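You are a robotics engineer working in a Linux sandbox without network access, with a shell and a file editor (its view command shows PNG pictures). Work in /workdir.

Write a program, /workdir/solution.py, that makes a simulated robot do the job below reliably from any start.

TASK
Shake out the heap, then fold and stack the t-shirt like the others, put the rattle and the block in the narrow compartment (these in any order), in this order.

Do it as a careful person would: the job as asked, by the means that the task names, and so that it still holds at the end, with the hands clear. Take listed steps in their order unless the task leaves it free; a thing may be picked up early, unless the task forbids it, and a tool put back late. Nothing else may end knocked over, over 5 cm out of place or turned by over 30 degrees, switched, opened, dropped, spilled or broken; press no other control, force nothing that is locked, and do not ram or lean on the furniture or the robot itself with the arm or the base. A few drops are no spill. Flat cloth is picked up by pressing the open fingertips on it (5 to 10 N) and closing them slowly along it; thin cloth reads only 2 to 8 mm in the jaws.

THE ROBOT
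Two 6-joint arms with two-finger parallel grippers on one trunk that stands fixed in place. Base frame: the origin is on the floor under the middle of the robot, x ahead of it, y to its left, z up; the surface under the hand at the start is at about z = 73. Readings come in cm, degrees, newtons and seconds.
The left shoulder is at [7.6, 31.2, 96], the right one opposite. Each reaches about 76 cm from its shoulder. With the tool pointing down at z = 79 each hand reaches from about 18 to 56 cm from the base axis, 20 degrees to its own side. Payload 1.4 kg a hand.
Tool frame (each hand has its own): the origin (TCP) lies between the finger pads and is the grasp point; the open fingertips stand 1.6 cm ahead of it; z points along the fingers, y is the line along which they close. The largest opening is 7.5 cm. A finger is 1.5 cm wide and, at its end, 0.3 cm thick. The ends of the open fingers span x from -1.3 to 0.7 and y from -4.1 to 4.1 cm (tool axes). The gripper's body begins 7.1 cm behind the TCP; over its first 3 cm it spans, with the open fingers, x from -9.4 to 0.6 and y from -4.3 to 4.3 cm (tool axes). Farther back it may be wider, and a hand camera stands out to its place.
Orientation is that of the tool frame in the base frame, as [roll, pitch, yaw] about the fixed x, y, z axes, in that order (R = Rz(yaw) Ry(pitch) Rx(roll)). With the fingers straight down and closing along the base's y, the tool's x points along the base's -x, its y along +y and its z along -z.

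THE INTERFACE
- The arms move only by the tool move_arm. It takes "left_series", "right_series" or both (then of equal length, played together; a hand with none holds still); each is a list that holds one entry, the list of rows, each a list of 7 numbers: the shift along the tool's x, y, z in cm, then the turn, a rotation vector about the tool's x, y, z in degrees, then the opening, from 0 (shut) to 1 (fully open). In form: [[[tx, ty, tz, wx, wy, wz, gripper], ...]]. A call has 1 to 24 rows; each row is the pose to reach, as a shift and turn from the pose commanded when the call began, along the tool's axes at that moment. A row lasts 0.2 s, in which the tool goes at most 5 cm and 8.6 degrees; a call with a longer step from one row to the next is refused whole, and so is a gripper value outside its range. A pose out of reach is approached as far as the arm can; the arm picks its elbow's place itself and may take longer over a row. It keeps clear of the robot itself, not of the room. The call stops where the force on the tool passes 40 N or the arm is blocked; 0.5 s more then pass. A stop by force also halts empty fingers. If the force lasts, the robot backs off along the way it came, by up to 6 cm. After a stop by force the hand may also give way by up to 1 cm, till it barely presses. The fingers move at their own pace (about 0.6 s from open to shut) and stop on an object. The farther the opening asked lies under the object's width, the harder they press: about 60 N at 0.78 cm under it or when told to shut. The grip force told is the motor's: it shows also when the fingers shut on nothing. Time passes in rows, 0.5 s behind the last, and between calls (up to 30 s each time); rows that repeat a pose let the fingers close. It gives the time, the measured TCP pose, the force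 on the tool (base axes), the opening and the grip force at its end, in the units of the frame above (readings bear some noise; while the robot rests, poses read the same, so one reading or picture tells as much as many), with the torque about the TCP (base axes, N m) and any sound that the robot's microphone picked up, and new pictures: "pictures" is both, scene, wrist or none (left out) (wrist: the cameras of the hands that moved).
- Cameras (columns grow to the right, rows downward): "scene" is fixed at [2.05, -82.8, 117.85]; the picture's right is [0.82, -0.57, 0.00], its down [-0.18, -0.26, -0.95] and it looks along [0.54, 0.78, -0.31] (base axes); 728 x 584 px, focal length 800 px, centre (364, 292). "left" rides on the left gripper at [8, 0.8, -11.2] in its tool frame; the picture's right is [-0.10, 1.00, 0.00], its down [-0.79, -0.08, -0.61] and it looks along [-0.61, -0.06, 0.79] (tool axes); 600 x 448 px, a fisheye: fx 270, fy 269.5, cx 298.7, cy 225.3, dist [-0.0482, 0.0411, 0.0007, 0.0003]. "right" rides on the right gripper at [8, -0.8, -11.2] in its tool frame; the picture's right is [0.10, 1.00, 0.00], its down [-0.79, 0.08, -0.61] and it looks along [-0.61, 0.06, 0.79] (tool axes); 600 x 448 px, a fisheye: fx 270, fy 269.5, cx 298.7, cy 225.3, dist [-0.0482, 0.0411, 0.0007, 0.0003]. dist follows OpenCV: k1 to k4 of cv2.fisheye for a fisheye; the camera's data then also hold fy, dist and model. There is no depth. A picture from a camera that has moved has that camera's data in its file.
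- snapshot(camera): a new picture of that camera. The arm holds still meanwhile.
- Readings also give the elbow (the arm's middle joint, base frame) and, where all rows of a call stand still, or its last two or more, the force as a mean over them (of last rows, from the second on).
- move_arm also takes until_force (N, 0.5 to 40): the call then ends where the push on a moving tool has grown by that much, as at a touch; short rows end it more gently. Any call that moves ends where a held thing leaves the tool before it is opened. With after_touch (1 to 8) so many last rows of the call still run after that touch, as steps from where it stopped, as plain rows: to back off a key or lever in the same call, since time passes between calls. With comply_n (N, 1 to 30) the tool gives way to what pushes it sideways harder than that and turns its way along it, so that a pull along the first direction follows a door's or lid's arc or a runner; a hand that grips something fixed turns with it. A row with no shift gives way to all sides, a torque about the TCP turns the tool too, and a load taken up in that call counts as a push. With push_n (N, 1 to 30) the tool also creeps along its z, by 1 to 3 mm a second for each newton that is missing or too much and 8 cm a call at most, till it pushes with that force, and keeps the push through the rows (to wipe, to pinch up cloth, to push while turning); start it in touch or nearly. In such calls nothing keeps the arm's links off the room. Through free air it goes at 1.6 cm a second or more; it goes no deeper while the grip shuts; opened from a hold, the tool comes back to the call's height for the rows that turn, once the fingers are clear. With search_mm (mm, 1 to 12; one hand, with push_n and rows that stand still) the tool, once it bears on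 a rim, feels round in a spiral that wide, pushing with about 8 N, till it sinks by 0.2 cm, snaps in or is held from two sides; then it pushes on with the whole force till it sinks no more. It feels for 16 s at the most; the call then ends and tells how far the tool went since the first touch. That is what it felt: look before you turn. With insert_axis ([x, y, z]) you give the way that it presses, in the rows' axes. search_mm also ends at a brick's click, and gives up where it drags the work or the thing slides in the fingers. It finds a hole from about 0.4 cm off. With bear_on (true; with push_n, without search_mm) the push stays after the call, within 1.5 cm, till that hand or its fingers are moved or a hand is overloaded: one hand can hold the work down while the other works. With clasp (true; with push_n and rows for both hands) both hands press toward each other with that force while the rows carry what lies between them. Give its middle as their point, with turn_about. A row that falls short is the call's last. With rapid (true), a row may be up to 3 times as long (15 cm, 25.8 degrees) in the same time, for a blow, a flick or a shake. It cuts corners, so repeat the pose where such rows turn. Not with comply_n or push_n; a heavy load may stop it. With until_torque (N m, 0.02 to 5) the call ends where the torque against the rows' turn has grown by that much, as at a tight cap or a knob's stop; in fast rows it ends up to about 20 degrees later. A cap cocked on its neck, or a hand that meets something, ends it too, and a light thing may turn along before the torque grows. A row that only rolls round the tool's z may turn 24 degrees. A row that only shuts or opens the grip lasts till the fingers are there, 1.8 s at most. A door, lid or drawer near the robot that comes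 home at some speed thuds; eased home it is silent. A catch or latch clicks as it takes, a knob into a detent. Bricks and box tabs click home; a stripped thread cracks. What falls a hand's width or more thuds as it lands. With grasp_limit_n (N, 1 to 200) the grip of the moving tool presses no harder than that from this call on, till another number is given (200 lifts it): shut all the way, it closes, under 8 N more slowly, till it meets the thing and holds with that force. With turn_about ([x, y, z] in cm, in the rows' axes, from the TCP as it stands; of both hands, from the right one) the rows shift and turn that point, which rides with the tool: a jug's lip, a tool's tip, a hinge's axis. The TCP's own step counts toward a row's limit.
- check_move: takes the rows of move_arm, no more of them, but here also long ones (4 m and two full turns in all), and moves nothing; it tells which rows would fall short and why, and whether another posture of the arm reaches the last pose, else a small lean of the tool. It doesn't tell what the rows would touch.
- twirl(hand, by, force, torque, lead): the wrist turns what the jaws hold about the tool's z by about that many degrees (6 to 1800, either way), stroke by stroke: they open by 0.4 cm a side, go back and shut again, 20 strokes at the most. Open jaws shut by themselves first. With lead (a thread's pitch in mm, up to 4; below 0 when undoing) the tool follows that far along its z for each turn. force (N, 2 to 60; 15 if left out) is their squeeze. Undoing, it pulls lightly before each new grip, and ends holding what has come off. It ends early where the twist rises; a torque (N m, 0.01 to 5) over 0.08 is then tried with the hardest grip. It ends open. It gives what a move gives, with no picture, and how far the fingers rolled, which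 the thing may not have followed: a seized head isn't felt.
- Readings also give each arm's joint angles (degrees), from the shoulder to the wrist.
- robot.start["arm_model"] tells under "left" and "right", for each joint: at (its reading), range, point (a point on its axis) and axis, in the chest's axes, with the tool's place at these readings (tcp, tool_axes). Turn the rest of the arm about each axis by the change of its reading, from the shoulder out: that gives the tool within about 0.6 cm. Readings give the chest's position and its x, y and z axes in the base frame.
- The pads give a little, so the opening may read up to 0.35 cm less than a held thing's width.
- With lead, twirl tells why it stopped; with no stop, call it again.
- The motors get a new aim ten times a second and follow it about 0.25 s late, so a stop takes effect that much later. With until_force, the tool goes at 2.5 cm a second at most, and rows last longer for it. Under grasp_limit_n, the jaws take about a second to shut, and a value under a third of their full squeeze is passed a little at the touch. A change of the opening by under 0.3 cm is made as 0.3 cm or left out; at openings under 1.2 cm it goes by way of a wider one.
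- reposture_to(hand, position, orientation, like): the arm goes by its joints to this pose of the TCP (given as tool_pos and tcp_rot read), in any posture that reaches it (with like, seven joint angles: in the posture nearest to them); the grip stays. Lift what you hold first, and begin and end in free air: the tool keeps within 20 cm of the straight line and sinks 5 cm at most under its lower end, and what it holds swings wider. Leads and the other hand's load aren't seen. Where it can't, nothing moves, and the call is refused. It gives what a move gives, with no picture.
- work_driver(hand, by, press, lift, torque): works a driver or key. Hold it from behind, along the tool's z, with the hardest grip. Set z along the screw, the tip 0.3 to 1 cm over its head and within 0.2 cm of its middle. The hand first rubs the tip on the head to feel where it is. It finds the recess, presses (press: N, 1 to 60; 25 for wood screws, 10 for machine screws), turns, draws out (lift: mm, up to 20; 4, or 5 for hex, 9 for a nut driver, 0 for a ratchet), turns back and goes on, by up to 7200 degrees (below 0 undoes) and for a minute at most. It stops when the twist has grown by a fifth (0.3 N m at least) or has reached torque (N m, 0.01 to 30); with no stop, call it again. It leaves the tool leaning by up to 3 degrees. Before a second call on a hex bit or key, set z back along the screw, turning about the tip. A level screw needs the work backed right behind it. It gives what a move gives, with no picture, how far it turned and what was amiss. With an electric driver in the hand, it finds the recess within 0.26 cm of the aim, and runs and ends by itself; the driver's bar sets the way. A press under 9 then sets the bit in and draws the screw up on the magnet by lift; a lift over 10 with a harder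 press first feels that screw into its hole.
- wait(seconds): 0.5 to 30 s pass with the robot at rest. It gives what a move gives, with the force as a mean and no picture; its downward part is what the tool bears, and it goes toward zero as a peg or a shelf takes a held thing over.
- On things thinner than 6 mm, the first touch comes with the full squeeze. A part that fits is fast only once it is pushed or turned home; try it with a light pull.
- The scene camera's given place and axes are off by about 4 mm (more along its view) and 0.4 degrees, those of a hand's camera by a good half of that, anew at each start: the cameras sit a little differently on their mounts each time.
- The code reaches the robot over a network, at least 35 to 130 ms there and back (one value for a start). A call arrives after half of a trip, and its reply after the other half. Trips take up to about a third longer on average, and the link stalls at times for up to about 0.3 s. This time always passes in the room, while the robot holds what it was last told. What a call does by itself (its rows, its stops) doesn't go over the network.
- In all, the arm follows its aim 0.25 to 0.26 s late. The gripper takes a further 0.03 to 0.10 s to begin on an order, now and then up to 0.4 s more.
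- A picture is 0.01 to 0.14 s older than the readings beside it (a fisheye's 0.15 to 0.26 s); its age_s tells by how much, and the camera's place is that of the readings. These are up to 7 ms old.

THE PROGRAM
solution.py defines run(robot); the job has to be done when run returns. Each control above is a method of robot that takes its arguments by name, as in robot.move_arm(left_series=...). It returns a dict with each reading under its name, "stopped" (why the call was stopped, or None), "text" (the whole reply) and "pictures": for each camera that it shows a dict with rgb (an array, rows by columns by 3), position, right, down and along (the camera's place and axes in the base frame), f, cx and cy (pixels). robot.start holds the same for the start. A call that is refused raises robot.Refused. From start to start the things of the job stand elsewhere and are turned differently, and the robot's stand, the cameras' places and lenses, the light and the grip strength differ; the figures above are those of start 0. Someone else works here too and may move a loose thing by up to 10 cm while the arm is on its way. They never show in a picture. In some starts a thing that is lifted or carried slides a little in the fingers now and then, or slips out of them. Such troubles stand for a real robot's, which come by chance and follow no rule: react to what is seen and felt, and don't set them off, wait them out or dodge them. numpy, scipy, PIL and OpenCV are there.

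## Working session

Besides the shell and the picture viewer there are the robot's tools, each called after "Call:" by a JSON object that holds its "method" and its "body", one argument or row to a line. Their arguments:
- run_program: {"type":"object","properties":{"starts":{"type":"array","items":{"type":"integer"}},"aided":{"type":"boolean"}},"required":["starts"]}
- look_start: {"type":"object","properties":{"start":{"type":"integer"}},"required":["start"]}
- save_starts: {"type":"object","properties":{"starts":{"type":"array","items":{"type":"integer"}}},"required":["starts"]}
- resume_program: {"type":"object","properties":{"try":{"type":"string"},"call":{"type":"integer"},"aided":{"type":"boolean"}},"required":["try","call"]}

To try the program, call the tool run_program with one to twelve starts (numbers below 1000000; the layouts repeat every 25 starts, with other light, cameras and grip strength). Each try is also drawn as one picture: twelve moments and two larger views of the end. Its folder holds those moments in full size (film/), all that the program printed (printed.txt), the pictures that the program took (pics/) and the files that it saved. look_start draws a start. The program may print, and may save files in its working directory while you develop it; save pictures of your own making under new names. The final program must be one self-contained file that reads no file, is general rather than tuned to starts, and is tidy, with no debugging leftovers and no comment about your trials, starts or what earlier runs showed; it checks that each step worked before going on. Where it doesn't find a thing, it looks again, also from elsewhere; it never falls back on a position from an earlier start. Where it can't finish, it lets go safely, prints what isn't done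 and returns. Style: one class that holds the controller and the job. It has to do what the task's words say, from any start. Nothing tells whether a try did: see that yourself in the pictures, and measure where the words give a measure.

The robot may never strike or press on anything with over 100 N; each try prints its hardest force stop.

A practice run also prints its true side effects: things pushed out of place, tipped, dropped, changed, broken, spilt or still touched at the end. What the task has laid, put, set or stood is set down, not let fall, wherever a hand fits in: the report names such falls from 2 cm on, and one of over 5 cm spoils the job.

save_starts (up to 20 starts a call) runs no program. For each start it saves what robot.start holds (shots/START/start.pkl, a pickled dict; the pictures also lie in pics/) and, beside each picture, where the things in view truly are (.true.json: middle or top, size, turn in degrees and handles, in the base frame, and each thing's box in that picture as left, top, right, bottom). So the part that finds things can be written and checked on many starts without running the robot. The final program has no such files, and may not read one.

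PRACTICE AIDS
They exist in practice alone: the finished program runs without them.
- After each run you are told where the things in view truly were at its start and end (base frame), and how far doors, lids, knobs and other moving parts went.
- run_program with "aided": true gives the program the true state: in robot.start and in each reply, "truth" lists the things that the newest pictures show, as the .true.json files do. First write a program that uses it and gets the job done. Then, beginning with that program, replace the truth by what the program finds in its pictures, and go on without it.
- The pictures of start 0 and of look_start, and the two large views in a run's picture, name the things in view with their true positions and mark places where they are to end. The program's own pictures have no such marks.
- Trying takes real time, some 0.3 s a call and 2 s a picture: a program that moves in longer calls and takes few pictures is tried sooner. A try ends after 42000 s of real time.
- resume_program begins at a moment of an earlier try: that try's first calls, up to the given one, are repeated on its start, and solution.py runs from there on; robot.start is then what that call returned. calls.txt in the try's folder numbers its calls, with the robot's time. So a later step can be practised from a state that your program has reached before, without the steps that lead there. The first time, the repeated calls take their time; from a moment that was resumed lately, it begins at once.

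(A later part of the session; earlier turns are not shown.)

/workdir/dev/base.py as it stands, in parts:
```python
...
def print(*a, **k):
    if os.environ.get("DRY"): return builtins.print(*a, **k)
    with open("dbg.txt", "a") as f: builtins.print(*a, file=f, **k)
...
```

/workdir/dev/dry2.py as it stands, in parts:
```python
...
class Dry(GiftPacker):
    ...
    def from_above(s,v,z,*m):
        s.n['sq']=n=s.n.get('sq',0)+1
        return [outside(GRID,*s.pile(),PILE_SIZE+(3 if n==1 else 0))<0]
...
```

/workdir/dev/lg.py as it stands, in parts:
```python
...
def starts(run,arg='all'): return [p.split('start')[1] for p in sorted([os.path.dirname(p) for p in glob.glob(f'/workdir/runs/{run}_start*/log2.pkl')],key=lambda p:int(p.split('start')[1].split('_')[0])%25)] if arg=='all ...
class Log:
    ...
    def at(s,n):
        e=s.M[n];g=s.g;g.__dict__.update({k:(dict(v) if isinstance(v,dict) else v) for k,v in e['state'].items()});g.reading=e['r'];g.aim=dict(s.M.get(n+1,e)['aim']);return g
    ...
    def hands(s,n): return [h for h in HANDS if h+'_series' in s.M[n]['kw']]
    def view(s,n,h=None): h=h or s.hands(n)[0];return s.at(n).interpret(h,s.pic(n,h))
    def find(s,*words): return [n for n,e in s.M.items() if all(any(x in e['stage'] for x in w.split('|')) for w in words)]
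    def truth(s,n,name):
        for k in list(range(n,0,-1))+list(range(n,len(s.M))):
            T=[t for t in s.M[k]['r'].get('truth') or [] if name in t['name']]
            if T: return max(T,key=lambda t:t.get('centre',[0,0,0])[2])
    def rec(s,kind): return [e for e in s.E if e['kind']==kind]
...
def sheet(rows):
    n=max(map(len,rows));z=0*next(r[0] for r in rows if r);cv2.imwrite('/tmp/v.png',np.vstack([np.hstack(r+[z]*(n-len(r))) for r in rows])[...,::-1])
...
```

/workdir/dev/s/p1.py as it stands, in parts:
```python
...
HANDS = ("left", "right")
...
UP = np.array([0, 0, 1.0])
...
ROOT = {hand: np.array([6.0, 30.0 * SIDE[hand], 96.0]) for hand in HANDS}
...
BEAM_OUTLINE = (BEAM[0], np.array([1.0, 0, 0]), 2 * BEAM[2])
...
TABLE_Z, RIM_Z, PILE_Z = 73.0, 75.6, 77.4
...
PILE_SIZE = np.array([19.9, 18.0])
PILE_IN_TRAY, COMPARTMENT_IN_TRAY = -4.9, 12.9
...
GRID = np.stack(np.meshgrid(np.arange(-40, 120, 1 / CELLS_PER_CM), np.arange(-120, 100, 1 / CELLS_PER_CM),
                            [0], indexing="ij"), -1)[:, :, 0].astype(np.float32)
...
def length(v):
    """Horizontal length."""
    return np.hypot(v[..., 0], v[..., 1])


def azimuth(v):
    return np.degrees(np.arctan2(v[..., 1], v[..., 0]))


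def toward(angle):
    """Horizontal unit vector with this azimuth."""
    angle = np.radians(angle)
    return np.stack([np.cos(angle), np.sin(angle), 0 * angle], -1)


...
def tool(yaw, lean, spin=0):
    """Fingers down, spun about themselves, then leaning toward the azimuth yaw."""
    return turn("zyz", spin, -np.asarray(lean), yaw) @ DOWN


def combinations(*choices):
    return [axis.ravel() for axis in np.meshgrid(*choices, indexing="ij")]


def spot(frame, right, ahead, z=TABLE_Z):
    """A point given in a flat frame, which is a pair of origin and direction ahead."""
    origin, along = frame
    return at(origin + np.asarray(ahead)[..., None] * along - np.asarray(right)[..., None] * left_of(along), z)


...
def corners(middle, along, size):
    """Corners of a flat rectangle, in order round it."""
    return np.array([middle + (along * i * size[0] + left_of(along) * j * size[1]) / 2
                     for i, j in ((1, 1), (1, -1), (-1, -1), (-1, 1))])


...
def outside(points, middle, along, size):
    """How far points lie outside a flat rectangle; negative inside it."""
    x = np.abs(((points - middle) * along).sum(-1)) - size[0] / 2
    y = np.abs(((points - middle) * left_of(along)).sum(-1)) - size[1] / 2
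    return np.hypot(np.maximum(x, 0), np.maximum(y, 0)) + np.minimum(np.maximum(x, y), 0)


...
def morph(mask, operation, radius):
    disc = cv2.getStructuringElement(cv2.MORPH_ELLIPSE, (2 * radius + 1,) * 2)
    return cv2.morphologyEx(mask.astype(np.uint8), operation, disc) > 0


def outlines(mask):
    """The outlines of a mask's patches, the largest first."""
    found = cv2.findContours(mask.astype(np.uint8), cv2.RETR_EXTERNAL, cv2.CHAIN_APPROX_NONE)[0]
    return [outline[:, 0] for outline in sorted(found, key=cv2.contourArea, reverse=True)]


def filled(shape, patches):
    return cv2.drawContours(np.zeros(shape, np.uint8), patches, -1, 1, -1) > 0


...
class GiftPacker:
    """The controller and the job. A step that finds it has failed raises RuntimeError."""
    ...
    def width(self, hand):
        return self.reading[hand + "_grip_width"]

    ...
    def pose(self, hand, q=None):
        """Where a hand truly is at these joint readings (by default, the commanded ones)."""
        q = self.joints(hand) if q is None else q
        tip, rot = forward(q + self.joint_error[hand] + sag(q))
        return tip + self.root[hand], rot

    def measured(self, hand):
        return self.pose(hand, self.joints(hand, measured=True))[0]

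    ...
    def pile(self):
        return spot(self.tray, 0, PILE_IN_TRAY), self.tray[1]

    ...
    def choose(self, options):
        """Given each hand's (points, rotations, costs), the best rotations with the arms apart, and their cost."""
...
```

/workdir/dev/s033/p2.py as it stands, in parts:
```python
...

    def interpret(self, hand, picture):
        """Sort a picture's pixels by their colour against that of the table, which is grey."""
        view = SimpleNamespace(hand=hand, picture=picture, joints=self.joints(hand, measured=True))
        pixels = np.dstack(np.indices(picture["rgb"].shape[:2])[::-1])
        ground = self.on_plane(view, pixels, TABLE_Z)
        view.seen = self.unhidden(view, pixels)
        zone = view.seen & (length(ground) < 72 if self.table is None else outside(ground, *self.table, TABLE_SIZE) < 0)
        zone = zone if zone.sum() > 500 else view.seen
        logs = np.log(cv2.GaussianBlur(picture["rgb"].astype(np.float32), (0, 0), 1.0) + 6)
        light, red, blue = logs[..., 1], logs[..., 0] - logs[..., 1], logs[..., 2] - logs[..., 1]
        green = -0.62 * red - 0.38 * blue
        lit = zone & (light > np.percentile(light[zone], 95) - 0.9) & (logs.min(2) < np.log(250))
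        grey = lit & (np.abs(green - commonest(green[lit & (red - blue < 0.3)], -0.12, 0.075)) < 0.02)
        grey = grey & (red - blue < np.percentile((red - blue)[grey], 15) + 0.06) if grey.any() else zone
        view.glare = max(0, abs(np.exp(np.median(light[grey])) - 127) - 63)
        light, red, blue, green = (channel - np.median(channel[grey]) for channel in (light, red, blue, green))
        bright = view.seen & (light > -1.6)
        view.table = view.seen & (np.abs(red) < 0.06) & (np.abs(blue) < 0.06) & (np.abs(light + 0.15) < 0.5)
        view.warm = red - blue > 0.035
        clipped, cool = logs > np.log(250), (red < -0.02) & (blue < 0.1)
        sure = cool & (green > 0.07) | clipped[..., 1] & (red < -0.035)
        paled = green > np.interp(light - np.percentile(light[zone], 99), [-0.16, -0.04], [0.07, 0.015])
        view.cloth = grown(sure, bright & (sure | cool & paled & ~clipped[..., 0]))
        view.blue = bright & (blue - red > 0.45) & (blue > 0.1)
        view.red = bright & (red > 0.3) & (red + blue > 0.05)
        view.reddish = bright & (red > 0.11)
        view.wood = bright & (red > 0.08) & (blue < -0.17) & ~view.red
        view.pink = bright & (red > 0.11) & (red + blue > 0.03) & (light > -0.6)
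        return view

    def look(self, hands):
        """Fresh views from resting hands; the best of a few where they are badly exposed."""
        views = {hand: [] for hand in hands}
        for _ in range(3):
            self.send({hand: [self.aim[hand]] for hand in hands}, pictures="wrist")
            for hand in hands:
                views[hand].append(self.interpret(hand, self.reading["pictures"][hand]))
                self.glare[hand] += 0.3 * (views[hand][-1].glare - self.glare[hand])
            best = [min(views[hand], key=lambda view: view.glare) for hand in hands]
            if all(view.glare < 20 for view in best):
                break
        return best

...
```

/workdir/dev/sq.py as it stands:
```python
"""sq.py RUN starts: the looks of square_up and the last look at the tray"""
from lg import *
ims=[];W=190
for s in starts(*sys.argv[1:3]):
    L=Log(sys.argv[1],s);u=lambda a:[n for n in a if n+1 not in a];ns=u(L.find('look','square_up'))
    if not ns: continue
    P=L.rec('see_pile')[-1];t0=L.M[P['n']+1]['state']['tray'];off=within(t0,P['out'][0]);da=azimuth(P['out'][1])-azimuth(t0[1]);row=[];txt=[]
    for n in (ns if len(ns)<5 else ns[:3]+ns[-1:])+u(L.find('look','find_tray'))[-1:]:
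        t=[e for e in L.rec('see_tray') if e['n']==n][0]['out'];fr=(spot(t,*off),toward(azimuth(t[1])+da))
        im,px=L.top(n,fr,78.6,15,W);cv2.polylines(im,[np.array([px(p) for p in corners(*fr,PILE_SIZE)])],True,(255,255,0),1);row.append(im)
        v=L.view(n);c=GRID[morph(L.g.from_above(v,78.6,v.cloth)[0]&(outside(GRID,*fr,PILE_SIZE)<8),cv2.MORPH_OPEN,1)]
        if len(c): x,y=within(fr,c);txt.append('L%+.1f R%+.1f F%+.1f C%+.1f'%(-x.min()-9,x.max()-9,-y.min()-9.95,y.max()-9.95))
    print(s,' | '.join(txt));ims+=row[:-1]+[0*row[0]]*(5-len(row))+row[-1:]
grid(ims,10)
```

```bash
cd /workdir/dev; cat > t53.py <<'E'
from lg import *
for a in sys.argv[1:]:
    run,s=a.split(':');L=Log(run,s)
    for n,e in L.M.items():
        if e['r']['stopped']:
            print(a,n,e['r']['stopped'][:60])
            for k in range(n-7,n+8):
                e=L.M[k];g=L.at(k);h='right' if 'right' in L.M[n]['r']['stopped'] else 'left'
                print('  ',k,'/'.join(e['stage'][-3:]),L.hands(k),len(e['kw'].get(h+'_series',[[]])[0]),g.measured(h),'w',g.width(h),'F',e['r'][h+'_force'],'z',g.pose(h)[1][:,2].round(2).tolist())
            print(g.toys,g.tray)
            for t in L.M[0 if 0 in L.M else 1]['r'].get('truth') or []: print(t['name'],t.get('centre'),t.get('yaw'))
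E
python t53.py 033:145
```

```text
033:145 27 stopped in row 1 (right hand): the force on the tool passed 
   20 make_room/carry_toy/travel ['right'] 24 [ 11.2 -66.9  82.2] w 3.72 F [1.0, -1.9, -0.5] z [-0.15, -0.47, -0.87]
   21 make_room/carry_toy/travel ['right'] 4 [ -4.7 -59.8  80.8] w 3.72 F [-0.2, -0.9, -0.4] z [-0.37, -0.31, -0.87]
   22 make_room/carry_toy/set_down ['right'] 1 [ -4.7 -59.8  78.6] w 3.72 F [-0.1, -0.5, 0.2] z [-0.37, -0.31, -0.87]
   23 carry_toy/set_down/settle ['right'] 1 [ -4.7 -59.8  78.3] w 3.72 F [0.3, -0.8, 0.7] z [-0.37, -0.31, -0.87]
   24 carry_toy/set_down/shift ['right'] 3 [ -4.8 -60.1  75.8] w 3.72 F [-0.6, -0.9, 0.1] z [-0.37, -0.31, -0.87]
   25 carry_toy/set_down/shift ['right'] 1 [ -4.8 -60.1  75.6] w 3.72 F [-0.3, 1.8, 6.4] z [-0.37, -0.31, -0.87]
   26 carry_toy/set_down/shift ['right'] 1 [ -4.8 -60.2  75.5] w 3.72 F [1.0, 3.6, 13.3] z [-0.37, -0.31, -0.87]
   27 carry_toy/set_down/jaws ['right'] 1 [ -4.7 -59.7  74.6] w 5.31 F [-0.5, 0.1, 0.6] z [-0.37, -0.29, -0.88]
   28 let_go/shift ['left'] 0 [ -4.7 -59.7  74.6] w 5.31 F [0.3, 1.0, -0.4] z [-0.37, -0.29, -0.88]
   29 let_go/shift ['right'] 3 [ -4.5 -59.5  81.7] w 5.31 F [0.1, 0.7, -1.2] z [-0.37, -0.29, -0.88]
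   30 let_go/shift ['left', 'right'] 2 [ -4.5 -59.5  88.6] w 5.31 F [0.5, -0.1, -1.3] z [-0.37, -0.29, -0.88]
   31 carry_toy/reach/travel ['left', 'right'] 24 [ 57.1 -29.5  88.9] w 7.5 F [-5.2, 0.8, -0.8] z [0.24, 0.26, -0.93]
   32 carry_toy/reach/travel ['left', 'right'] 3 [ 57.6 -17.3  83.2] w 7.5 F [-5.4, -0.6, -0.7] z [0.12, 0.35, -0.93]
   33 make_room/carry_toy/look ['right'] 1 [ 57.7 -17.4  83.2] w 7.5 F [-1.4, 0.9, -0.6] z [0.12, 0.35, -0.93]
   34 make_room/carry_toy/take_toy ['right'] 2 [ 58.1 -16.7  78.5] w 4.11 F [-4.1, -0.9, -0.2] z [0.12, 0.35, -0.93]
{'rattle': (array([ 58.3, -16.1,  74.6]), array([0.3, 0.9, 0. ])), 'block': (array([ -4.3, -59.7,  74.9]), array([-0.8, -0.6,  0. ]))} (array([ 16.9, -57.6,   0. ]), array([ 0.4, -0.9, -0. ]))
green baby t-shirt [42.9, -33.2, 75.3] None
rattle [58.5, -16.2, 74.6] -109.0
narrow compartment None -159.0
block [53.2, 7.6, 74.9] 27.0
```

```bash
cd /workdir/dev; cat > t54.py <<'E'
from lg import *
L=Log('033','145')
for k in range(12,45):
    e=L.M[k];g=L.at(k)
    t=[(t.get('centre'),t.get('yaw')) for t in e['r'].get('truth') or [] if t['name']=='block']
    print(k,'/'.join(e['stage'][-2:]),g.measured('right'),g.pose('right')[0],g.width('right'),e['r']['right_force'],t,list(e['r']['pictures']))
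print(L.at(27).table)
print(L.M[27]['r'].keys())
E
python t54.py
```

```text
12 view_of/look [ 26.  -39.1 103. ] [ 25.9 -39.3 103. ] 0.0 [0.0, 0.3, 0.5] [([53.2, 7.6, 74.9], 27.0)] ['left']
13 reach/travel [50.5  6.2 83. ] [50.6  6.5 82.9] 7.5 [1.8, 1.4, -0.1] [([53.2, 7.6, 74.9], 27.0)] []
14 carry_toy/look [50.4  6.3 83. ] [50.6  6.5 82.9] 7.5 [-1.0, 0.2, 0.4] [([53.2, 7.6, 74.9], 27.0)] ['right']
15 carry_toy/take_toy [51.7  7.  78.7] [52.   7.1 78.6] 6.81 [-1.2, -0.1, -0.6] [([53.2, 7.6, 74.9], 27.0)] []
16 take_toy/settle [52.3  7.4 79. ] [52.2  7.2 78.6] 6.81 [-2.2, -2.0, 0.2] [([53.2, 7.6, 74.9], 27.0)] []
17 take_toy/shift [53.2  8.1 74.1] [53.4  8.1 74. ] 6.81 [-2.8, -0.5, -0.3] [([53.2, 7.6, 74.9], 27.0)] []
18 take_toy/jaws [53.4  8.2 74.2] [53.4  8.1 74. ] 3.75 [1.5, 1.3, 1.7] [([53.0, 7.7, 74.9], 39.0)] ['right']
19 take_toy/shift [53.3  8.1 81.5] [53.4  8.1 82. ] 3.75 [1.3, 0.3, -1.1] [([52.7, 7.5, 82.0], 39.0)] []
20 carry_toy/travel [ 11.2 -66.9  82.2] [ 11.1 -67.1  82.5] 3.72 [1.0, -1.9, -0.5] [([11.7, -66.1, 81.8], -109.0)] []
21 carry_toy/travel [ -4.7 -59.8  80.8] [ -4.8 -60.1  81. ] 3.72 [-0.2, -0.9, -0.4] [([-3.7, -59.2, 80.1], -140.0)] []
22 carry_toy/set_down [ -4.7 -59.8  78.6] [ -4.8 -60.1  78.5] 3.72 [-0.1, -0.5, 0.2] [([-3.7, -59.2, 77.9], -140.0)] []
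23 set_down/settle [ -4.7 -59.8  78.3] [ -4.8 -60.3  78.4] 3.72 [0.3, -0.8, 0.7] [([-3.7, -59.2, 77.6], -140.0)] []
24 set_down/shift [ -4.8 -60.1  75.8] [ -4.8 -60.3  75.7] 3.72 [-0.6, -0.9, 0.1] [([-3.8, -59.5, 75.2], -140.0)] []
25 set_down/shift [ -4.8 -60.1  75.6] [ -4.8 -60.3  75.1] 3.72 [-0.3, 1.8, 6.4] [([-3.8, -59.5, 75.0], -140.0)] []
26 set_down/shift [ -4.8 -60.2  75.5] [ -4.8 -60.3  74.5] 3.72 [1.0, 3.6, 13.3] [([-3.8, -59.5, 74.9], -140.0)] []
27 set_down/jaws [ -4.7 -59.7  74.6] [ -4.7 -59.7  74.6] 5.31 [-0.5, 0.1, 0.6] [([-3.8, -59.5, 74.9], -140.0)] []
28 let_go/shift [ -4.7 -59.7  74.6] [ -4.7 -59.7  74.6] 5.31 [0.3, 1.0, -0.4] [([-3.8, -59.5, 74.9], -140.0)] []
29 let_go/shift [ -4.5 -59.5  81.7] [ -4.7 -59.7  82. ] 5.31 [0.1, 0.7, -1.2] [([-3.8, -59.5, 74.9], -140.0)] []
30 let_go/shift [ -4.5 -59.5  88.6] [ -4.7 -59.7  89. ] 5.31 [0.5, -0.1, -1.3] [([-3.8, -59.5, 74.9], -140.0)] []
31 reach/travel [ 57.1 -29.5  88.9] [ 57.  -29.4  88.8] 7.5 [-5.2, 0.8, -0.8] [([-3.8, -59.5, 74.9], -140.0)] []
32 reach/travel [ 57.6 -17.3  83.2] [ 57.7 -17.4  83. ] 7.5 [-5.4, -0.6, -0.7] [([-3.8, -59.5, 74.9], -140.0)] []
33 carry_toy/look [ 57.7 -17.4  83.2] [ 57.7 -17.4  83. ] 7.5 [-1.4, 0.9, -0.6] [([-3.8, -59.5, 74.9], -140.0)] ['right']
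34 carry_toy/take_toy [ 58.1 -16.7  78.5] [ 58.1 -16.7  78.2] 4.11 [-4.1, -0.9, -0.2] [([-3.8, -59.5, 74.9], -140.0)] []
35 take_toy/settle [ 58.1 -16.7  78.1] [ 58.1 -16.7  77.8] 4.11 [0.1, -0.3, 0.2] [([-3.8, -59.5, 74.9], -140.0)] []
36 take_toy/shift [ 58.3 -15.7  73.2] [ 58.4 -15.7  73.1] 4.11 [-0.9, -0.3, 0.7] [([-3.8, -59.5, 74.9], -140.0)] []
37 take_toy/jaws [ 58.3 -15.6  73.2] [ 58.4 -15.7  73.1] 1.17 [-1.7, -0.4, -0.1] [([-3.8, -59.5, 74.9], -140.0)] ['right']
38 take_toy/shift [ 58.2 -15.6  80.3] [ 58.4 -15.7  81.1] 1.17 [0.9, 0.1, -1.4] [([-3.8, -59.5, 74.9], -140.0)] []
39 carry_toy/travel [  0.1 -69.9  82.1] [  0.  -70.   82.4] 1.17 [0.1, -2.8, -1.0] [([-3.8, -59.5, 74.9], -140.0)] []
40 carry_toy/set_down [  0.1 -69.9  78. ] [  0.  -70.   77.9] 1.17 [-0.6, -1.4, -0.5] [([-3.8, -59.5, 74.9], -140.0)] []
41 set_down/settle [  0.  -69.9  77.8] [ -0.1 -70.   77.8] 1.17 [0.1, 0.5, -1.0] [([-3.8, -59.5, 74.9], -140.0)] []
42 set_down/shift [ -0.1 -70.   75.1] [ -0.1 -70.   75.1] 1.17 [-0.8, -0.6, 0.5] [([-3.8, -59.5, 74.9], -140.0)] []
43 set_down/shift [ -0.1 -70.1  74.6] [ -0.1 -70.   74.5] 1.17 [0.1, -0.3, 0.1] [([-3.8, -59.5, 74.9], -140.0)] []
44 set_down/shift [ -0.1 -70.2  74.5] [ -0.1 -70.   73.9] 1.17 [-0.1, 0.7, 4.1] [([-3.8, -59.5, 74.9], -140.0)] []
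(array([ 38.4, -34.2,   0. ]), array([ 0.7, -0.7, -0. ]))
dict_keys(['stopped', 'clock', 'left_tool_pos', 'left_tcp_rot', 'left_force', 'left_mean force', 'left_wrist_torque', 'left_grip_width', 'left_grip_force', 'left_joint angles', 'left_elbow', 'right_tool_pos', 'right_tcp_rot', 'right_force', 'right_mean force', 'right_wrist_torque', 'right_grip_width', 'right_grip_force', 'right_joint angles', 'right_elbow', "right joints allow a turn about the tool's z of", 'chest position', 'chest axes', 'stops so far', 'stopped in row 1 (right hand)', 'truth', 'pictures'])
```

```bash
cd /workdir/dev; python sq.py 033 158,202,146,145,150,151
```

```text
158 L+0.7 R+1.1 F+1.7 C+0.3 | L+0.6 R+1.1 F+1.7 C+7.5 | L+0.6 R+1.0 F+1.7 C+0.3 | L+0.5 R+1.1 F+1.6 C+7.4 | L+1.0 R+1.1 F+1.6 C+0.4
202 L+0.2 R+2.1 F+1.0 C-1.3 | L+0.7 R+1.0 F+1.3 C-1.4 | L+0.9 R+1.1 F+1.5 C-1.7
146 L+0.7 R-2.0 F-0.7 C+1.1 | L+0.6 R-2.1 F-0.6 C+0.7
145 L+1.7 R+1.8 F-0.3 C+0.9 | L+1.0 R+1.2 F+0.3 C+0.6 | L+1.3 R+1.4 F+1.0 C+1.0
150 L+1.6 R-0.8 F-1.0 C+1.2 | L+1.0 R-0.8 F-1.0 C+1.1 | L+1.1 R-0.8 F-1.1 C+1.1
151 L+1.1 R+0.3 F+1.0 C-1.0 | L+1.1 R+0.4 F+0.8 C-0.6
```

View /tmp/v.png

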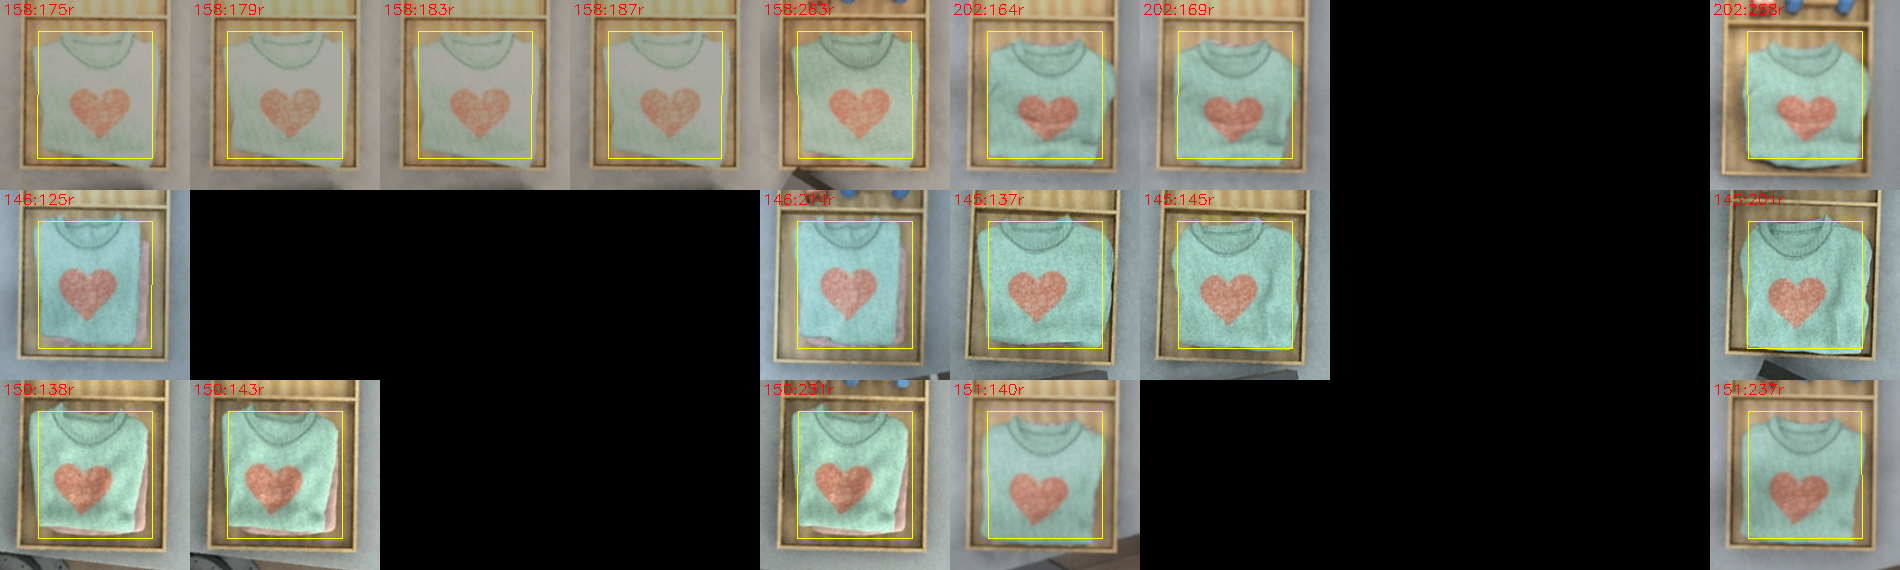

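```bash
cd /workdir/dev; cat > t55.py <<'E'
from lg import *
L=Log('033','158')
for k in range(172,190):
    e=L.M[k];g=L.at(k)
    print(k,'/'.join(e['stage'][-3:]),L.hands(k),g.measured('right'),g.measured('left'))
print(g.tray, L.rec('see_pile')[-1]['out'])
ims=[]
for n in (175,179):
    v=L.view(n);im=v.picture['rgb'].copy();m=im.copy();m[v.cloth]=(0,255,0);ims.append(np.hstack([im,m]));print(v.glare)
sheet([[i] for i in ims])
P=L.rec('see_pile')[-1]['out'];pile=P
g=L.at(175)
v=L.view(175);near=outside(GRID,*pile,PILE_SIZE)<8
cloth=GRID[morph(g.from_above(v,PILE_Z+1.2,v.cloth)[0]&near,cv2.MORPH_OPEN,1)]
edges=[(pile[0]+out*half,out) for out,half in zip(toward(azimuth(pile[1])+np.array([-90,90,0,180])),PILE_SIZE[[1,1,0,0]]/2)]
for edge in edges:
    pushes=g.pushes(cloth,edge,0);print(pushes)
    if pushes:
        yaw, lean = combinations(range(0, 360, 15), range(1, 46, 4))
        points = [*pushes[0], *pushes[-1], pushes[-1][0] + 7 * UP, pushes[0][0] + 7 * UP]
        print([g.choose({hand: (points, tool(yaw, lean), np.abs(lean - 13) + abs(length(points[0] - ROOT[hand]) - 40))})[1] for hand in HANDS])
E
python t55.py
```

```text
172 view_of/reach/travel ['left', 'right'] [ 35.4 -32.1 118.3] [ 26.3  39.2 103.1]
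173 find_tray/view_of/look ['right'] [ 35.4 -32.1 118.3] [ 26.3  39.2 103.1]
174 find_tray/view_of/look ['right'] [ 35.4 -32.1 118.3] [ 26.3  39.2 103.1]
175 find_tray/view_of/look ['right'] [ 35.4 -32.1 118.3] [ 26.3  39.2 103.1]
176 view_of/reach/travel ['right'] [ 35.2 -31.5 118.3] [ 26.3  39.2 103.1]
177 find_tray/view_of/look ['right'] [ 35.2 -31.5 118.3] [ 26.3  39.2 103.1]
178 find_tray/view_of/look ['right'] [ 35.2 -31.5 118.3] [ 26.3  39.2 103.1]
179 find_tray/view_of/look ['right'] [ 35.2 -31.5 118.3] [ 26.3  39.2 103.1]
180 view_of/reach/travel ['right'] [ 35.2 -31.5 118.3] [ 26.3  39.2 103.1]
181 find_tray/view_of/look ['right'] [ 35.2 -31.5 118.3] [ 26.3  39.2 103.1]
182 find_tray/view_of/look ['right'] [ 35.2 -31.5 118.3] [ 26.3  39.2 103.1]
183 find_tray/view_of/look ['right'] [ 35.2 -31.5 118.3] [ 26.3  39.2 103.1]
184 view_of/reach/travel ['right'] [ 35.2 -31.6 118.3] [ 26.3  39.2 103.1]
185 find_tray/view_of/look ['right'] [ 35.2 -31.6 118.3] [ 26.3  39.2 103.1]
186 find_tray/view_of/look ['right'] [ 35.2 -31.6 118.3] [ 26.3  39.2 103.1]
187 find_tray/view_of/look ['right'] [ 35.2 -31.6 118.3] [ 26.3  39.2 103.1]
188 view_of/reach/travel ['right'] [ 35.  -31.7 118.3] [ 26.3  39.2 103.1]
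189 find_tray/view_of/look ['right'] [ 35.  -31.7 118.3] [ 26.3  39.2 103.1]
(array([ 36.8, -38.9,   0. ]), array([ 1. , -0.2, -0. ])) [array([ 32.3, -38.3,  73. ]), array([ 1. , -0.2, -0. ])]
29.825012
40.78473
[]
[(array([ 37.3, -27.1,  76.8]), array([ 36.7, -29.9,  76.8])), (array([ 41.9, -28. ,  76.8]), array([ 41.2, -30.9,  76.8]))]
[9925.210652474436, 9.27256706219939]
[]
[(array([ 17.1, -41.9,  76.8]), array([ 20.8, -42.8,  76.8])), (array([ 18.9, -37.5,  76.8]), array([ 21.9, -38.2,  76.8]))]
[9933.177606320662, 214.54924621031705]
```

View /tmp/v.png

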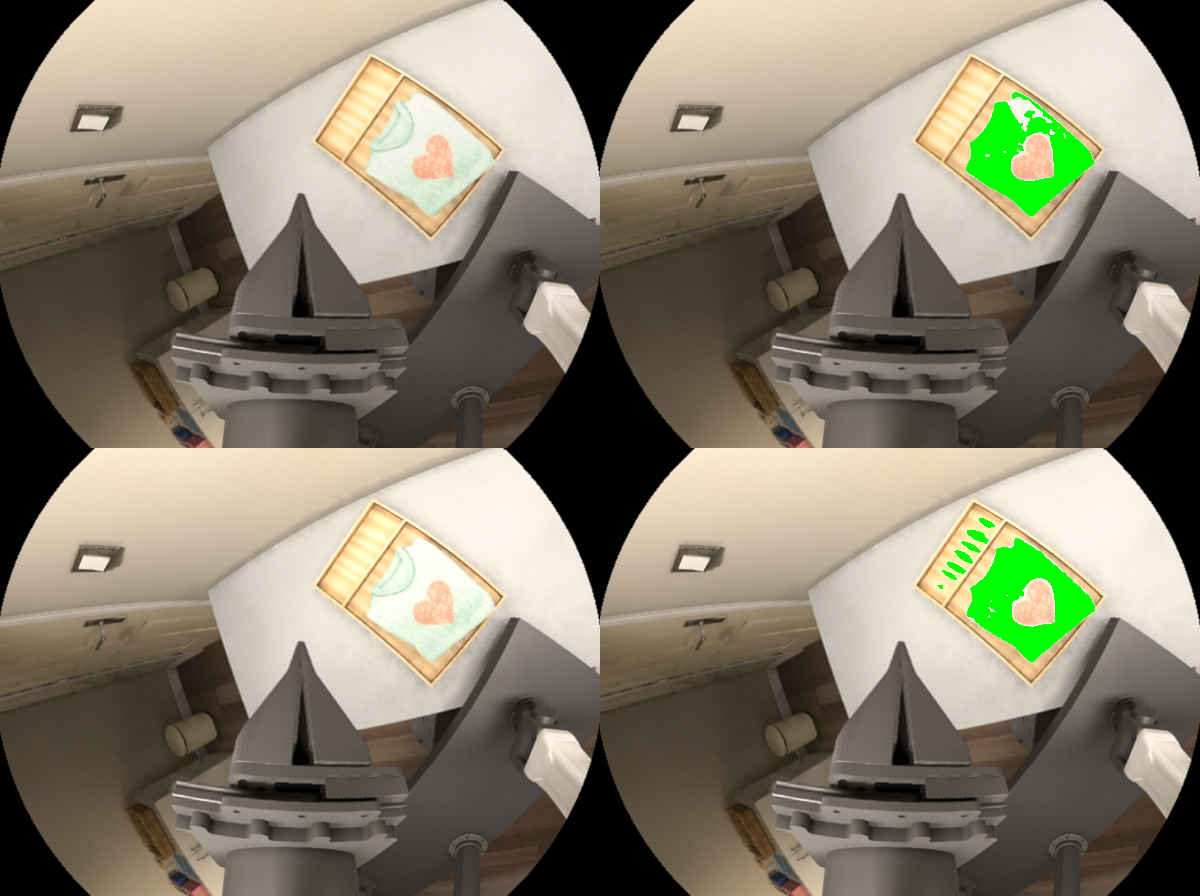

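```bash
cd /workdir/dev; cat t40.py | head -30; python t40.py 032,033; python - <<'E'
from lg import *
L=Log('033','145');print(L.truth(len(L.M),'green'))
E
```

```text
"""flap widths at the hem before the half fold, their change through it, and the widths of strip, bundle and stack"""
from lg import *
R=[]
for run in sys.argv[1].split(','):
  for s in starts(run):
    L=Log(run,s);A=[e for e in L.rec('axis') if 'fold' in e['stage']];B=[e for e in L.rec('axis') if 'stack' in e['stage']];Q=L.find('look','square_up')
    if not B or not Q: continue
    top,size=A[-1]['out'];a,b=A[-1]['n'],B[0]['n'];sh=L.rec('align')[-1]['out']
    def cloth(n,z): v=L.view(n);g=L.at(n);g.view_of=lambda *a:v;return g.see_cloth(spot(top,*SHIRT.T),z)
    x,y=within(top,cloth(a,73.8));C=lambda n:np.array(within(top,np.array(L.truth(n,'green')['own_corners'][:2])))
    c0,c1=C(a),C(b);E=np.percentile(x[np.abs(y-size+5)<1],[.3,99.7]);flap=(c0[0]-E)*[1,-1]
    wid=[np.ptp(x[np.abs(y-l)<1.5]) for l in (8,14,20,26,size-6)]
    f=B[0]['out'][0];bx,by=within(f,cloth(b,74.5));bw=np.ptp(np.percentile(bx,[.1,99.9]))
    pile=L.rec('stack')[-1]['args'][1];v=L.view(Q[0]);g=L.at(Q[0]);c=GRID[morph(g.from_above(v,78.6,v.cloth)[0]&(outside(GRID,*pile,PILE_SIZE)<8),cv2.MORPH_OPEN,1)];sw=np.ptp(np.percentile(within(pile,c)[0],[.1,99.9]))
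    H=''.join('LR'[int(within(top,list(p['out'].values())[0][0])[0]>0)] for p in L.rec('pinch') if 'fold_hem' in p['stage'])
    R.append((bw,f"{run}:{s:<3} {H:2} turn {wrap(azimuth(-top[1])-azimuth(sh[1])):5.1f} len {size:.1f} w {np.array(wid)} flap {flap} moved {(c1[0]-c0[0])*[1,-1]} bundle {bw:.1f} stack {sw:.1f}"))
R.sort();[print(r[1]) for r in R[::-1]]
033:145    turn   2.3 len 38.8 w [17.5 17.  17.  17.  16.7] flap [5.1 2.3] moved [-0.1 -0.2] bundle 19.5 stack 21.2
033:138 R  turn  -2.0 len 38.8 w [16.5 15.5 15.1 15.9 14.7] flap [6.1 5.8] moved [-2.4  0.7] bundle 19.2 stack 17.7
032:135 LR turn   0.4 len 38.8 w [17.  16.5 15.8 14.8 13.5] flap [6.1 6.3] moved [-0.  -0.1] bundle 18.4 stack 18.7
032:140 LL turn  -3.9 len 38.8 w [16.7 16.2 16.3 16.4 16.7] flap [5.3 2.2] moved [-0.3  0.2] bundle 18.3 stack 19.8
033:202 LR turn   2.5 len 38.8 w [17.3 17.  16.6 15.4 14. ] flap [5.6 5.6] moved [ 0.3 -0.5] bundle 18.2 stack 19.9
032:129 RLL turn   0.1 len 38.8 w [17.8 17.3 17.2 16.5 14.6] flap [6.8 6. ] moved [-0.   0.3] bundle 18.0 stack 19.3
033:141 L  turn  -3.7 len 38.8 w [15.9 15.  15.2 16.2 16.4] flap [3.5 3.4] moved [ 1.  -1.7] bundle 17.8 stack 17.6
033:158 R  turn   0.7 len 38.8 w [17.2 16.8 16.6 16.3 15.5] flap [3.3 6.5] moved [-0.7 -1.1] bundle 17.8 stack 19.4
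033:169 LR turn   2.2 len 38.8 w [17.2 16.7 16.1 14.7 14. ] flap [6.6 3.3] moved [-1.   0.9] bundle 17.7 stack 19.5
032:148 R  turn   0.5 len 38.8 w [17.  16.6 15.7 15.5 15. ] flap [3.8 6.7] moved [-0.  -0.1] bundle 17.6 stack 18.9
032:149 R  turn  -0.7 len 38.8 w [17.5 16.5 15.5 14.5 14.3] flap [3.4 6.5] moved [-0.4  0.6] bundle 17.5 stack 18.5
033:151 L  turn  -3.1 len 38.8 w [17.  16.7 16.9 16.7 15.6] flap [3.6 4.9] moved [2.8 0.2] bundle 17.5 stack 19.2
033:153 R  turn   2.4 len 38.8 w [16.6 15.8 15.2 14.8 15. ] flap [3.8 7.8] moved [-0.   0.1] bundle 17.2 stack 19.2
032:142 RL turn   1.2 len 38.8 w [16.6 16.1 16.2 15.7 14.1] flap [4.4 6.1] moved [-0.3  0.4] bundle 17.2 stack 17.5
033:146 R  turn  -1.0 len 38.8 w [15.3 15.3 15.  14.  13.3] flap [4.5 4.6] moved [0.  0.3] bundle 16.8 stack 16.5
032:132 R  turn   0.7 len 38.8 w [16.3 16.  15.6 15.3 14.3] flap [6.  6.1] moved [-1.4 -0.6] bundle 16.8 stack 18.3
033:131 R  turn  -2.9 len 38.8 w [16.7 16.1 15.9 15.7 14. ] flap [1.  5.9] moved [ 0.1 -0. ] bundle 16.8 stack 17.9
033:150 L  turn  -1.0 len 38.8 w [17.5 16.6 16.3 16.1 16. ] flap [5.6 2.7] moved [ 0.3 -0.3] bundle 16.8 stack 18.4
032:143 L  turn  -2.5 len 38.8 w [15.9 15.5 16.  16.2 15.6] flap [5.5 2.7] moved [ 0.5 -0.5] bundle 16.7 stack 17.7
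032:137 R  turn  -1.4 len 38.8 w [16.  15.4 15.5 15.6 13.7] flap [5.9 4.7] moved [-1.5  0.1] bundle 16.6 stack 17.6
032:139 LR turn   1.5 len 38.8 w [16.7 15.8 15.  13.8 12.8] flap [5.9 5.5] moved [-0.1 -0. ] bundle 16.5 stack 16.6
032:136 R  turn  -0.9 len 38.8 w [16.1 15.5 15.3 15.6 15.3] flap [3.6 5.5] moved [ 0.2 -0.6] bundle 16.5 stack 19.6
032:130 L  turn  -1.3 len 38.8 w [15.3 15.2 15.1 15.1 15.1] flap [3.9 3.7] moved [0.4 0.3] bundle 16.5 stack 17.0
033:159 L  turn  -1.4 len 38.8 w [15.8 15.4 15.8 15.8 16.5] flap [6.  1.6] moved [-0.3  1.2] bundle 16.5 stack 17.9
{'name': 'green baby t-shirt', 'centre': [15.1, -55.2, 78.9], 'corners': [[3.6, -50.7, 79.6], [10.9, -67.4, 78.4], [26.6, -61.1, 77.9], [19.4, -44.2, 79.1]], 'top_z': 81.5, 'own_corners': [[20.8, -60.9, 78.6], [9.0, -62.4, 77.9], [16.4, -61.0, 78.6], [16.2, -60.6, 78.2]], 'lies_open': 0.32, 'neck': [21.0, -64.2, 77.7]}
```

```bash
cd /workdir/dev; python fv.py 033 145,202,146,158
```

```text
(no output)
```

View /tmp/v.png

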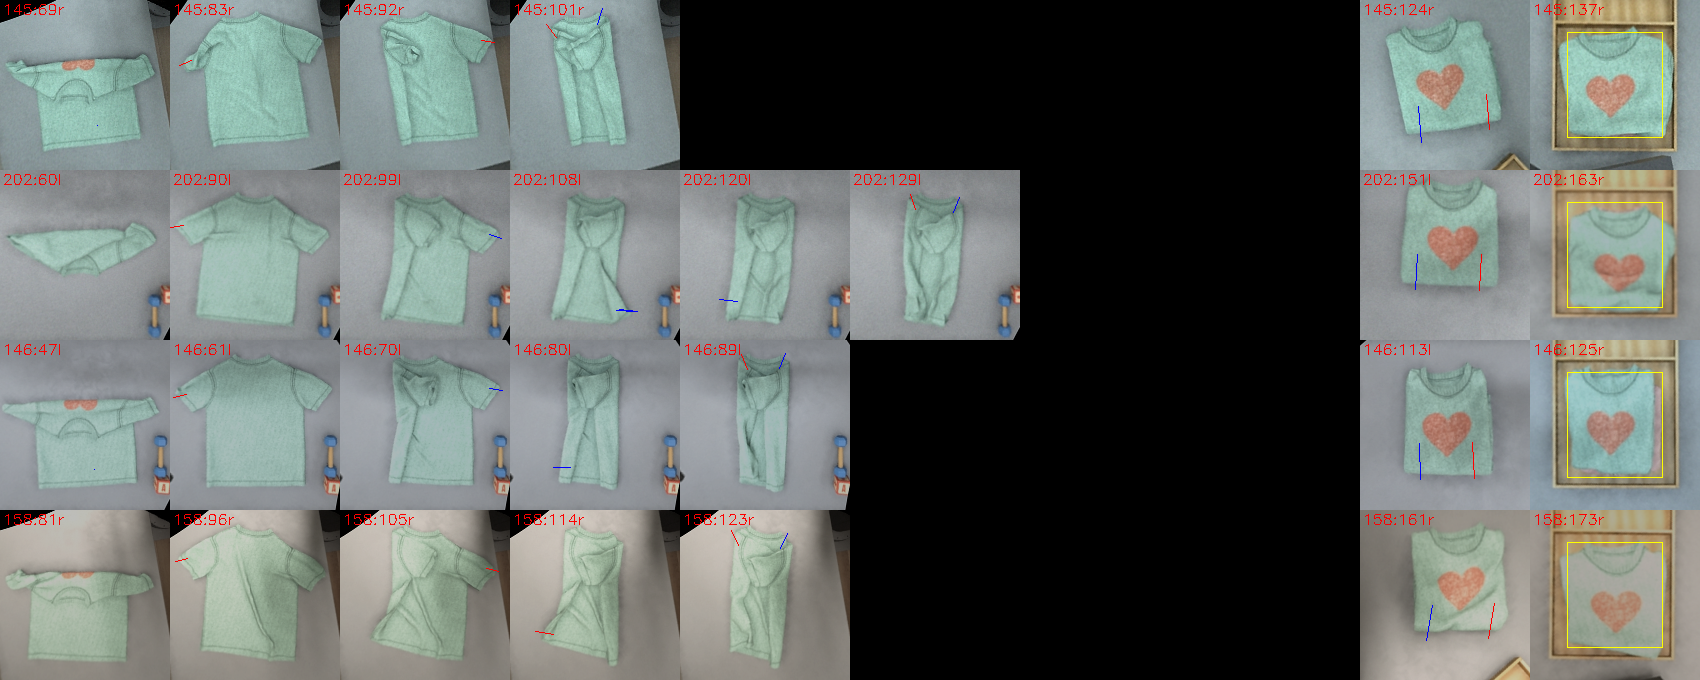

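```bash
cd /workdir/dev; cat > t56.py <<'E'
from lg import *
ims=[]
for s in ('131','159'):
    L=Log('033',s);n=len(L.M);g=L.at(n)
    home=[e for e in L.rec('see_tray') if 'take_stock' in e['stage'] and e['out'] is not None][-1]['out']
    t=L.truth(n,'green');print(s,'home',home,'end',g.tray,t['corners'],t['top_z'])
    for tr in (home,g.tray): print('  pile corners',corners(spot(tr,0,PILE_IN_TRAY),tr[1],PILE_SIZE)[:,:2].tolist().__repr__()[:0],corners(spot(tr,0,PILE_IN_TRAY),tr[1],PILE_SIZE)[:,:2].ravel(),outside(corners(spot(tr,0,PILE_IN_TRAY),tr[1],PILE_SIZE),*BEAM_OUTLINE))
    ims.append(cv2.imread(sorted(glob.glob(f'../runs/033_start{s}/film/*'))[-1])[...,::-1])
    print(sorted(glob.glob(f'../runs/033_start{s}/film/*'))[-4:])
    print([ (x['name'],x.get('centre'),x.get('top_z')) for x in L.M[n]['r']['truth']])
sheet([ims])
E
python t56.py
```

```text
131 home [array([ 16.8, -51.7,   0. ]), array([ 0.6, -0.8, -0. ])] end (array([ 18.6, -54.9,   0. ]), array([ 0.6, -0.8, -0. ])) [[3.3, -48.9, 79.7], [13.7, -63.3, 78.2], [28.1, -52.7, 77.9], [17.1, -40.7, 79.6]] 81.5
  pile corners  [ 27.1 -50.4  12.6 -61.1   0.8 -45.1  15.2 -34.4] [12.8 17.1  1.1 -0.8]
  pile corners  [ 28.9 -54.1  13.8 -64.1   2.9 -47.5  17.9 -37.5] [16.4 20.1  3.5  1.9]
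['../runs/033_start131/film/08_260s.png', '../runs/033_start131/film/09_320s.png', '../runs/033_start131/film/10_361s.png', '../runs/033_start131/film/11_430s.png']
[('green baby t-shirt', [15.2, -51.0, 79.1], 81.5), ('rattle', [21.6, -68.3, 75.2], None), ('narrow compartment', None, None), ('block', [30.5, -61.8, 75.5], None), ('folded baby t-shirt', [15.0, -51.1, 76.6], None), ('folded baby t-shirt', [15.6, -51.2, 74.6], None), ('wooden gift tray', [18.0, -54.9, 74.3], None)]
159 home [array([ 22. , -37.8,   0. ]), array([ 0.7, -0.8, -0. ])] end (array([ 23.8, -40. ,   0. ]), array([ 0.3, -0.9, -0. ])) [[10.8, -31.4, 79.1], [18.0, -47.9, 78.7], [33.1, -40.4, 79.9], [24.8, -25.3, 78.9]] 81.0
  pile corners  [ 32.1 -35.7  18.6 -47.5   5.5 -32.6  19.  -20.7] [ 16.1   4.4 -10.5   3. ]
  pile corners  [ 34.  -41.6  17.1 -47.8  10.2 -29.2  27.1 -22.9] [18.   4.  -5.8 11.1]
['../runs/033_start159/film/08_243s.png', '../runs/033_start159/film/09_270s.png', '../runs/033_start159/film/10_335s.png', '../runs/033_start159/film/11_408s.png']
[('green baby t-shirt', [21.5, -35.8, 78.9], 81.0), ('rattle', [24.0, -53.2, 75.2], None), ('narrow compartment', None, None), ('block', [33.4, -49.7, 75.5], None), ('folded baby t-shirt', [21.1, -35.5, 76.6], None), ('folded baby t-shirt', [21.5, -35.5, 74.6], None), ('wooden gift tray', [23.2, -39.9, 74.3], None)]
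```

View /workdir/runs/033_start159/film.png

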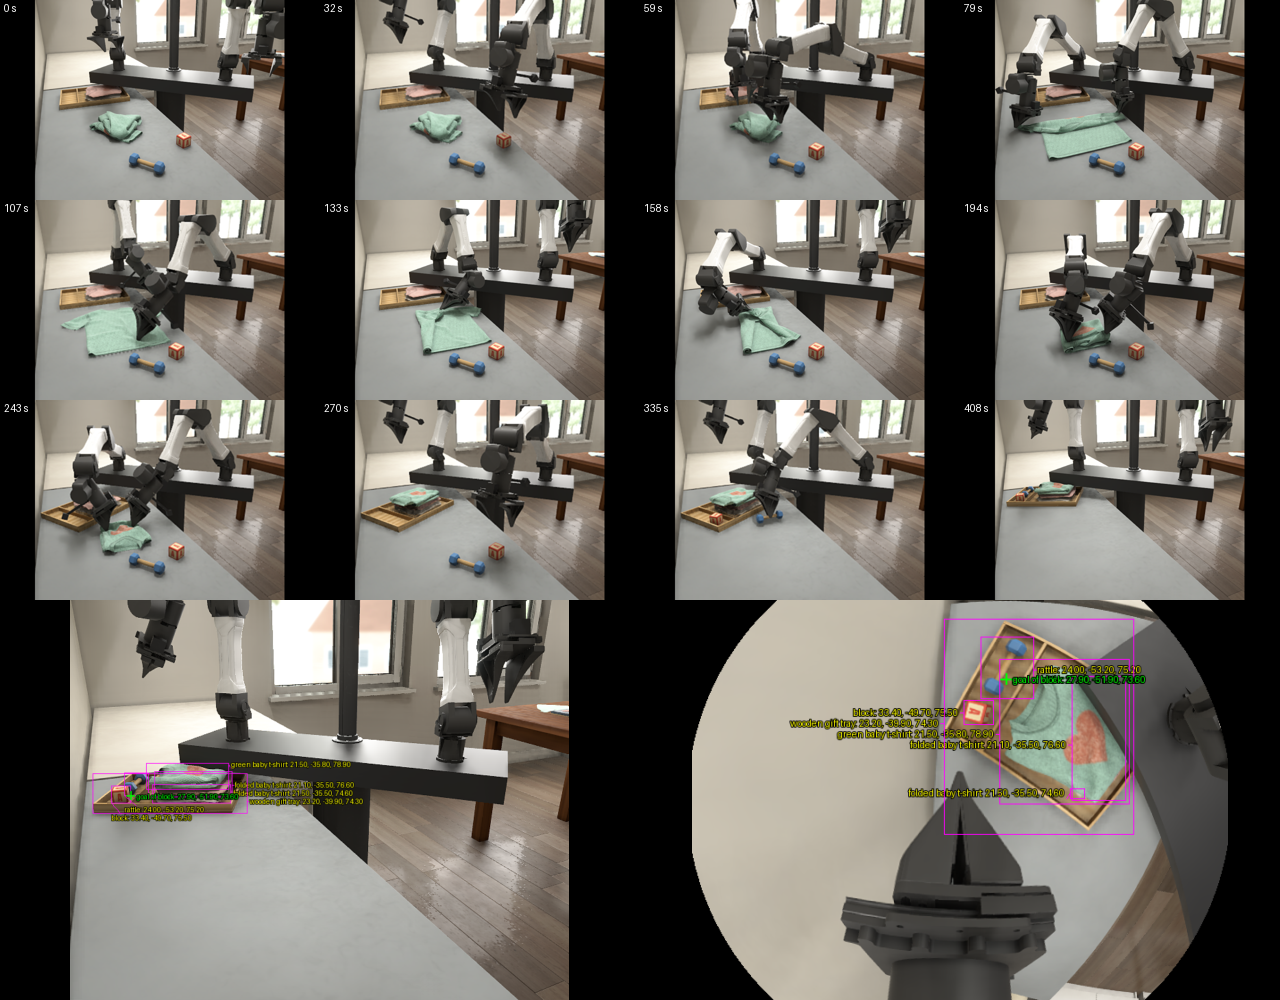

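```bash
cd /workdir/dev; cat > t57.py <<'E'
from lg import *
# blue value of pixels that count as cloth only through the clipped rule, on the shirt and elsewhere
src=open('s/p2.py').read()
import re
body=src[src.index('    def interpret'):src.index('    def look')].replace('        return view','        view.b=blue;view.r=red;view.cl=clipped[...,1]&(red<-0.035)&~(cool&(green>0.07))&bright\n        return view')
exec('class G:\n'+body);GiftPacker.interpret=G.interpret
for run in sys.argv[1].split(','):
  for s in starts(run):
    L=Log(run,s);out=[]
    for n in L.find('look','square_up|fold_sides|see_bundle|heap_grips'):
        for h in L.hands(n):
            v=L.view(n,h)
            if v.cl.sum()>150:
                big=filled(v.cloth.shape,[cv2.convexHull(outlines(v.cloth)[0])])
                a,b=v.b[v.cl&big],v.b[v.cl&~big]
                out.append((n,len(a),np.round(np.percentile(a,[1,50]),2).tolist() if len(a) else '',len(b),np.round(np.percentile(b,[50,99]),2).tolist() if len(b) else ''))
    if out: print(run,s,len(out),sorted(out,key=lambda o:-o[3])[:2],sorted(out,key=lambda o:o[2][0] if o[2] else 9)[:2])
E
timeout 560 python t57.py 033,032,031
```

```text
033 151 1 [(129, 0, '', 4115, [-0.03, 0.02])] [(129, 0, '', 4115, [-0.03, 0.02])]
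033 202 1 [(163, 223, [-0.09, -0.02], 0, '')] [(163, 223, [-0.09, -0.02], 0, '')]
033 158 15 [(181, 12870, [0.01, 0.04], 7606, [0.03, 0.05]), (178, 5304, [-0.06, 0.01], 633, [0.01, 0.01])] [(178, 5304, [-0.06, 0.01], 633, [0.01, 0.01]), (186, 5100, [-0.06, 0.01], 179, [-0.11, -0.06])]
033 146 3 [(70, 361, [-0.04, -0.04], 0, ''), (79, 1556, [-0.04, -0.03], 0, '')] [(89, 532, [-0.05, -0.04], 0, ''), (70, 361, [-0.04, -0.04], 0, '')]
032 130 2 [(76, 10697, [-0.02, 0.02], 0, ''), (77, 2164, [-0.02, -0.01], 0, '')] [(76, 10697, [-0.02, 0.02], 0, ''), (77, 2164, [-0.02, -0.01], 0, '')]
032 135 5 [(114, 271, [-0.02, -0.01], 0, ''), (115, 568, [-0.03, -0.01], 0, '')] [(161, 2633, [-0.07, 0.01], 0, ''), (162, 1121, [-0.07, -0.01], 0, '')]
031 108 4 [(68, 956, [-0.03, -0.01], 0, ''), (94, 9142, [-0.02, -0.0], 0, '')] [(173, 3046, [-0.04, 0.0], 0, ''), (68, 956, [-0.03, -0.01], 0, '')]
031 133 3 [(95, 2400, [-0.03, -0.0], 0, ''), (150, 2516, [-0.05, 0.0], 0, '')] [(156, 481, [-0.07, -0.02], 0, ''), (150, 2516, [-0.05, 0.0], 0, '')]
```

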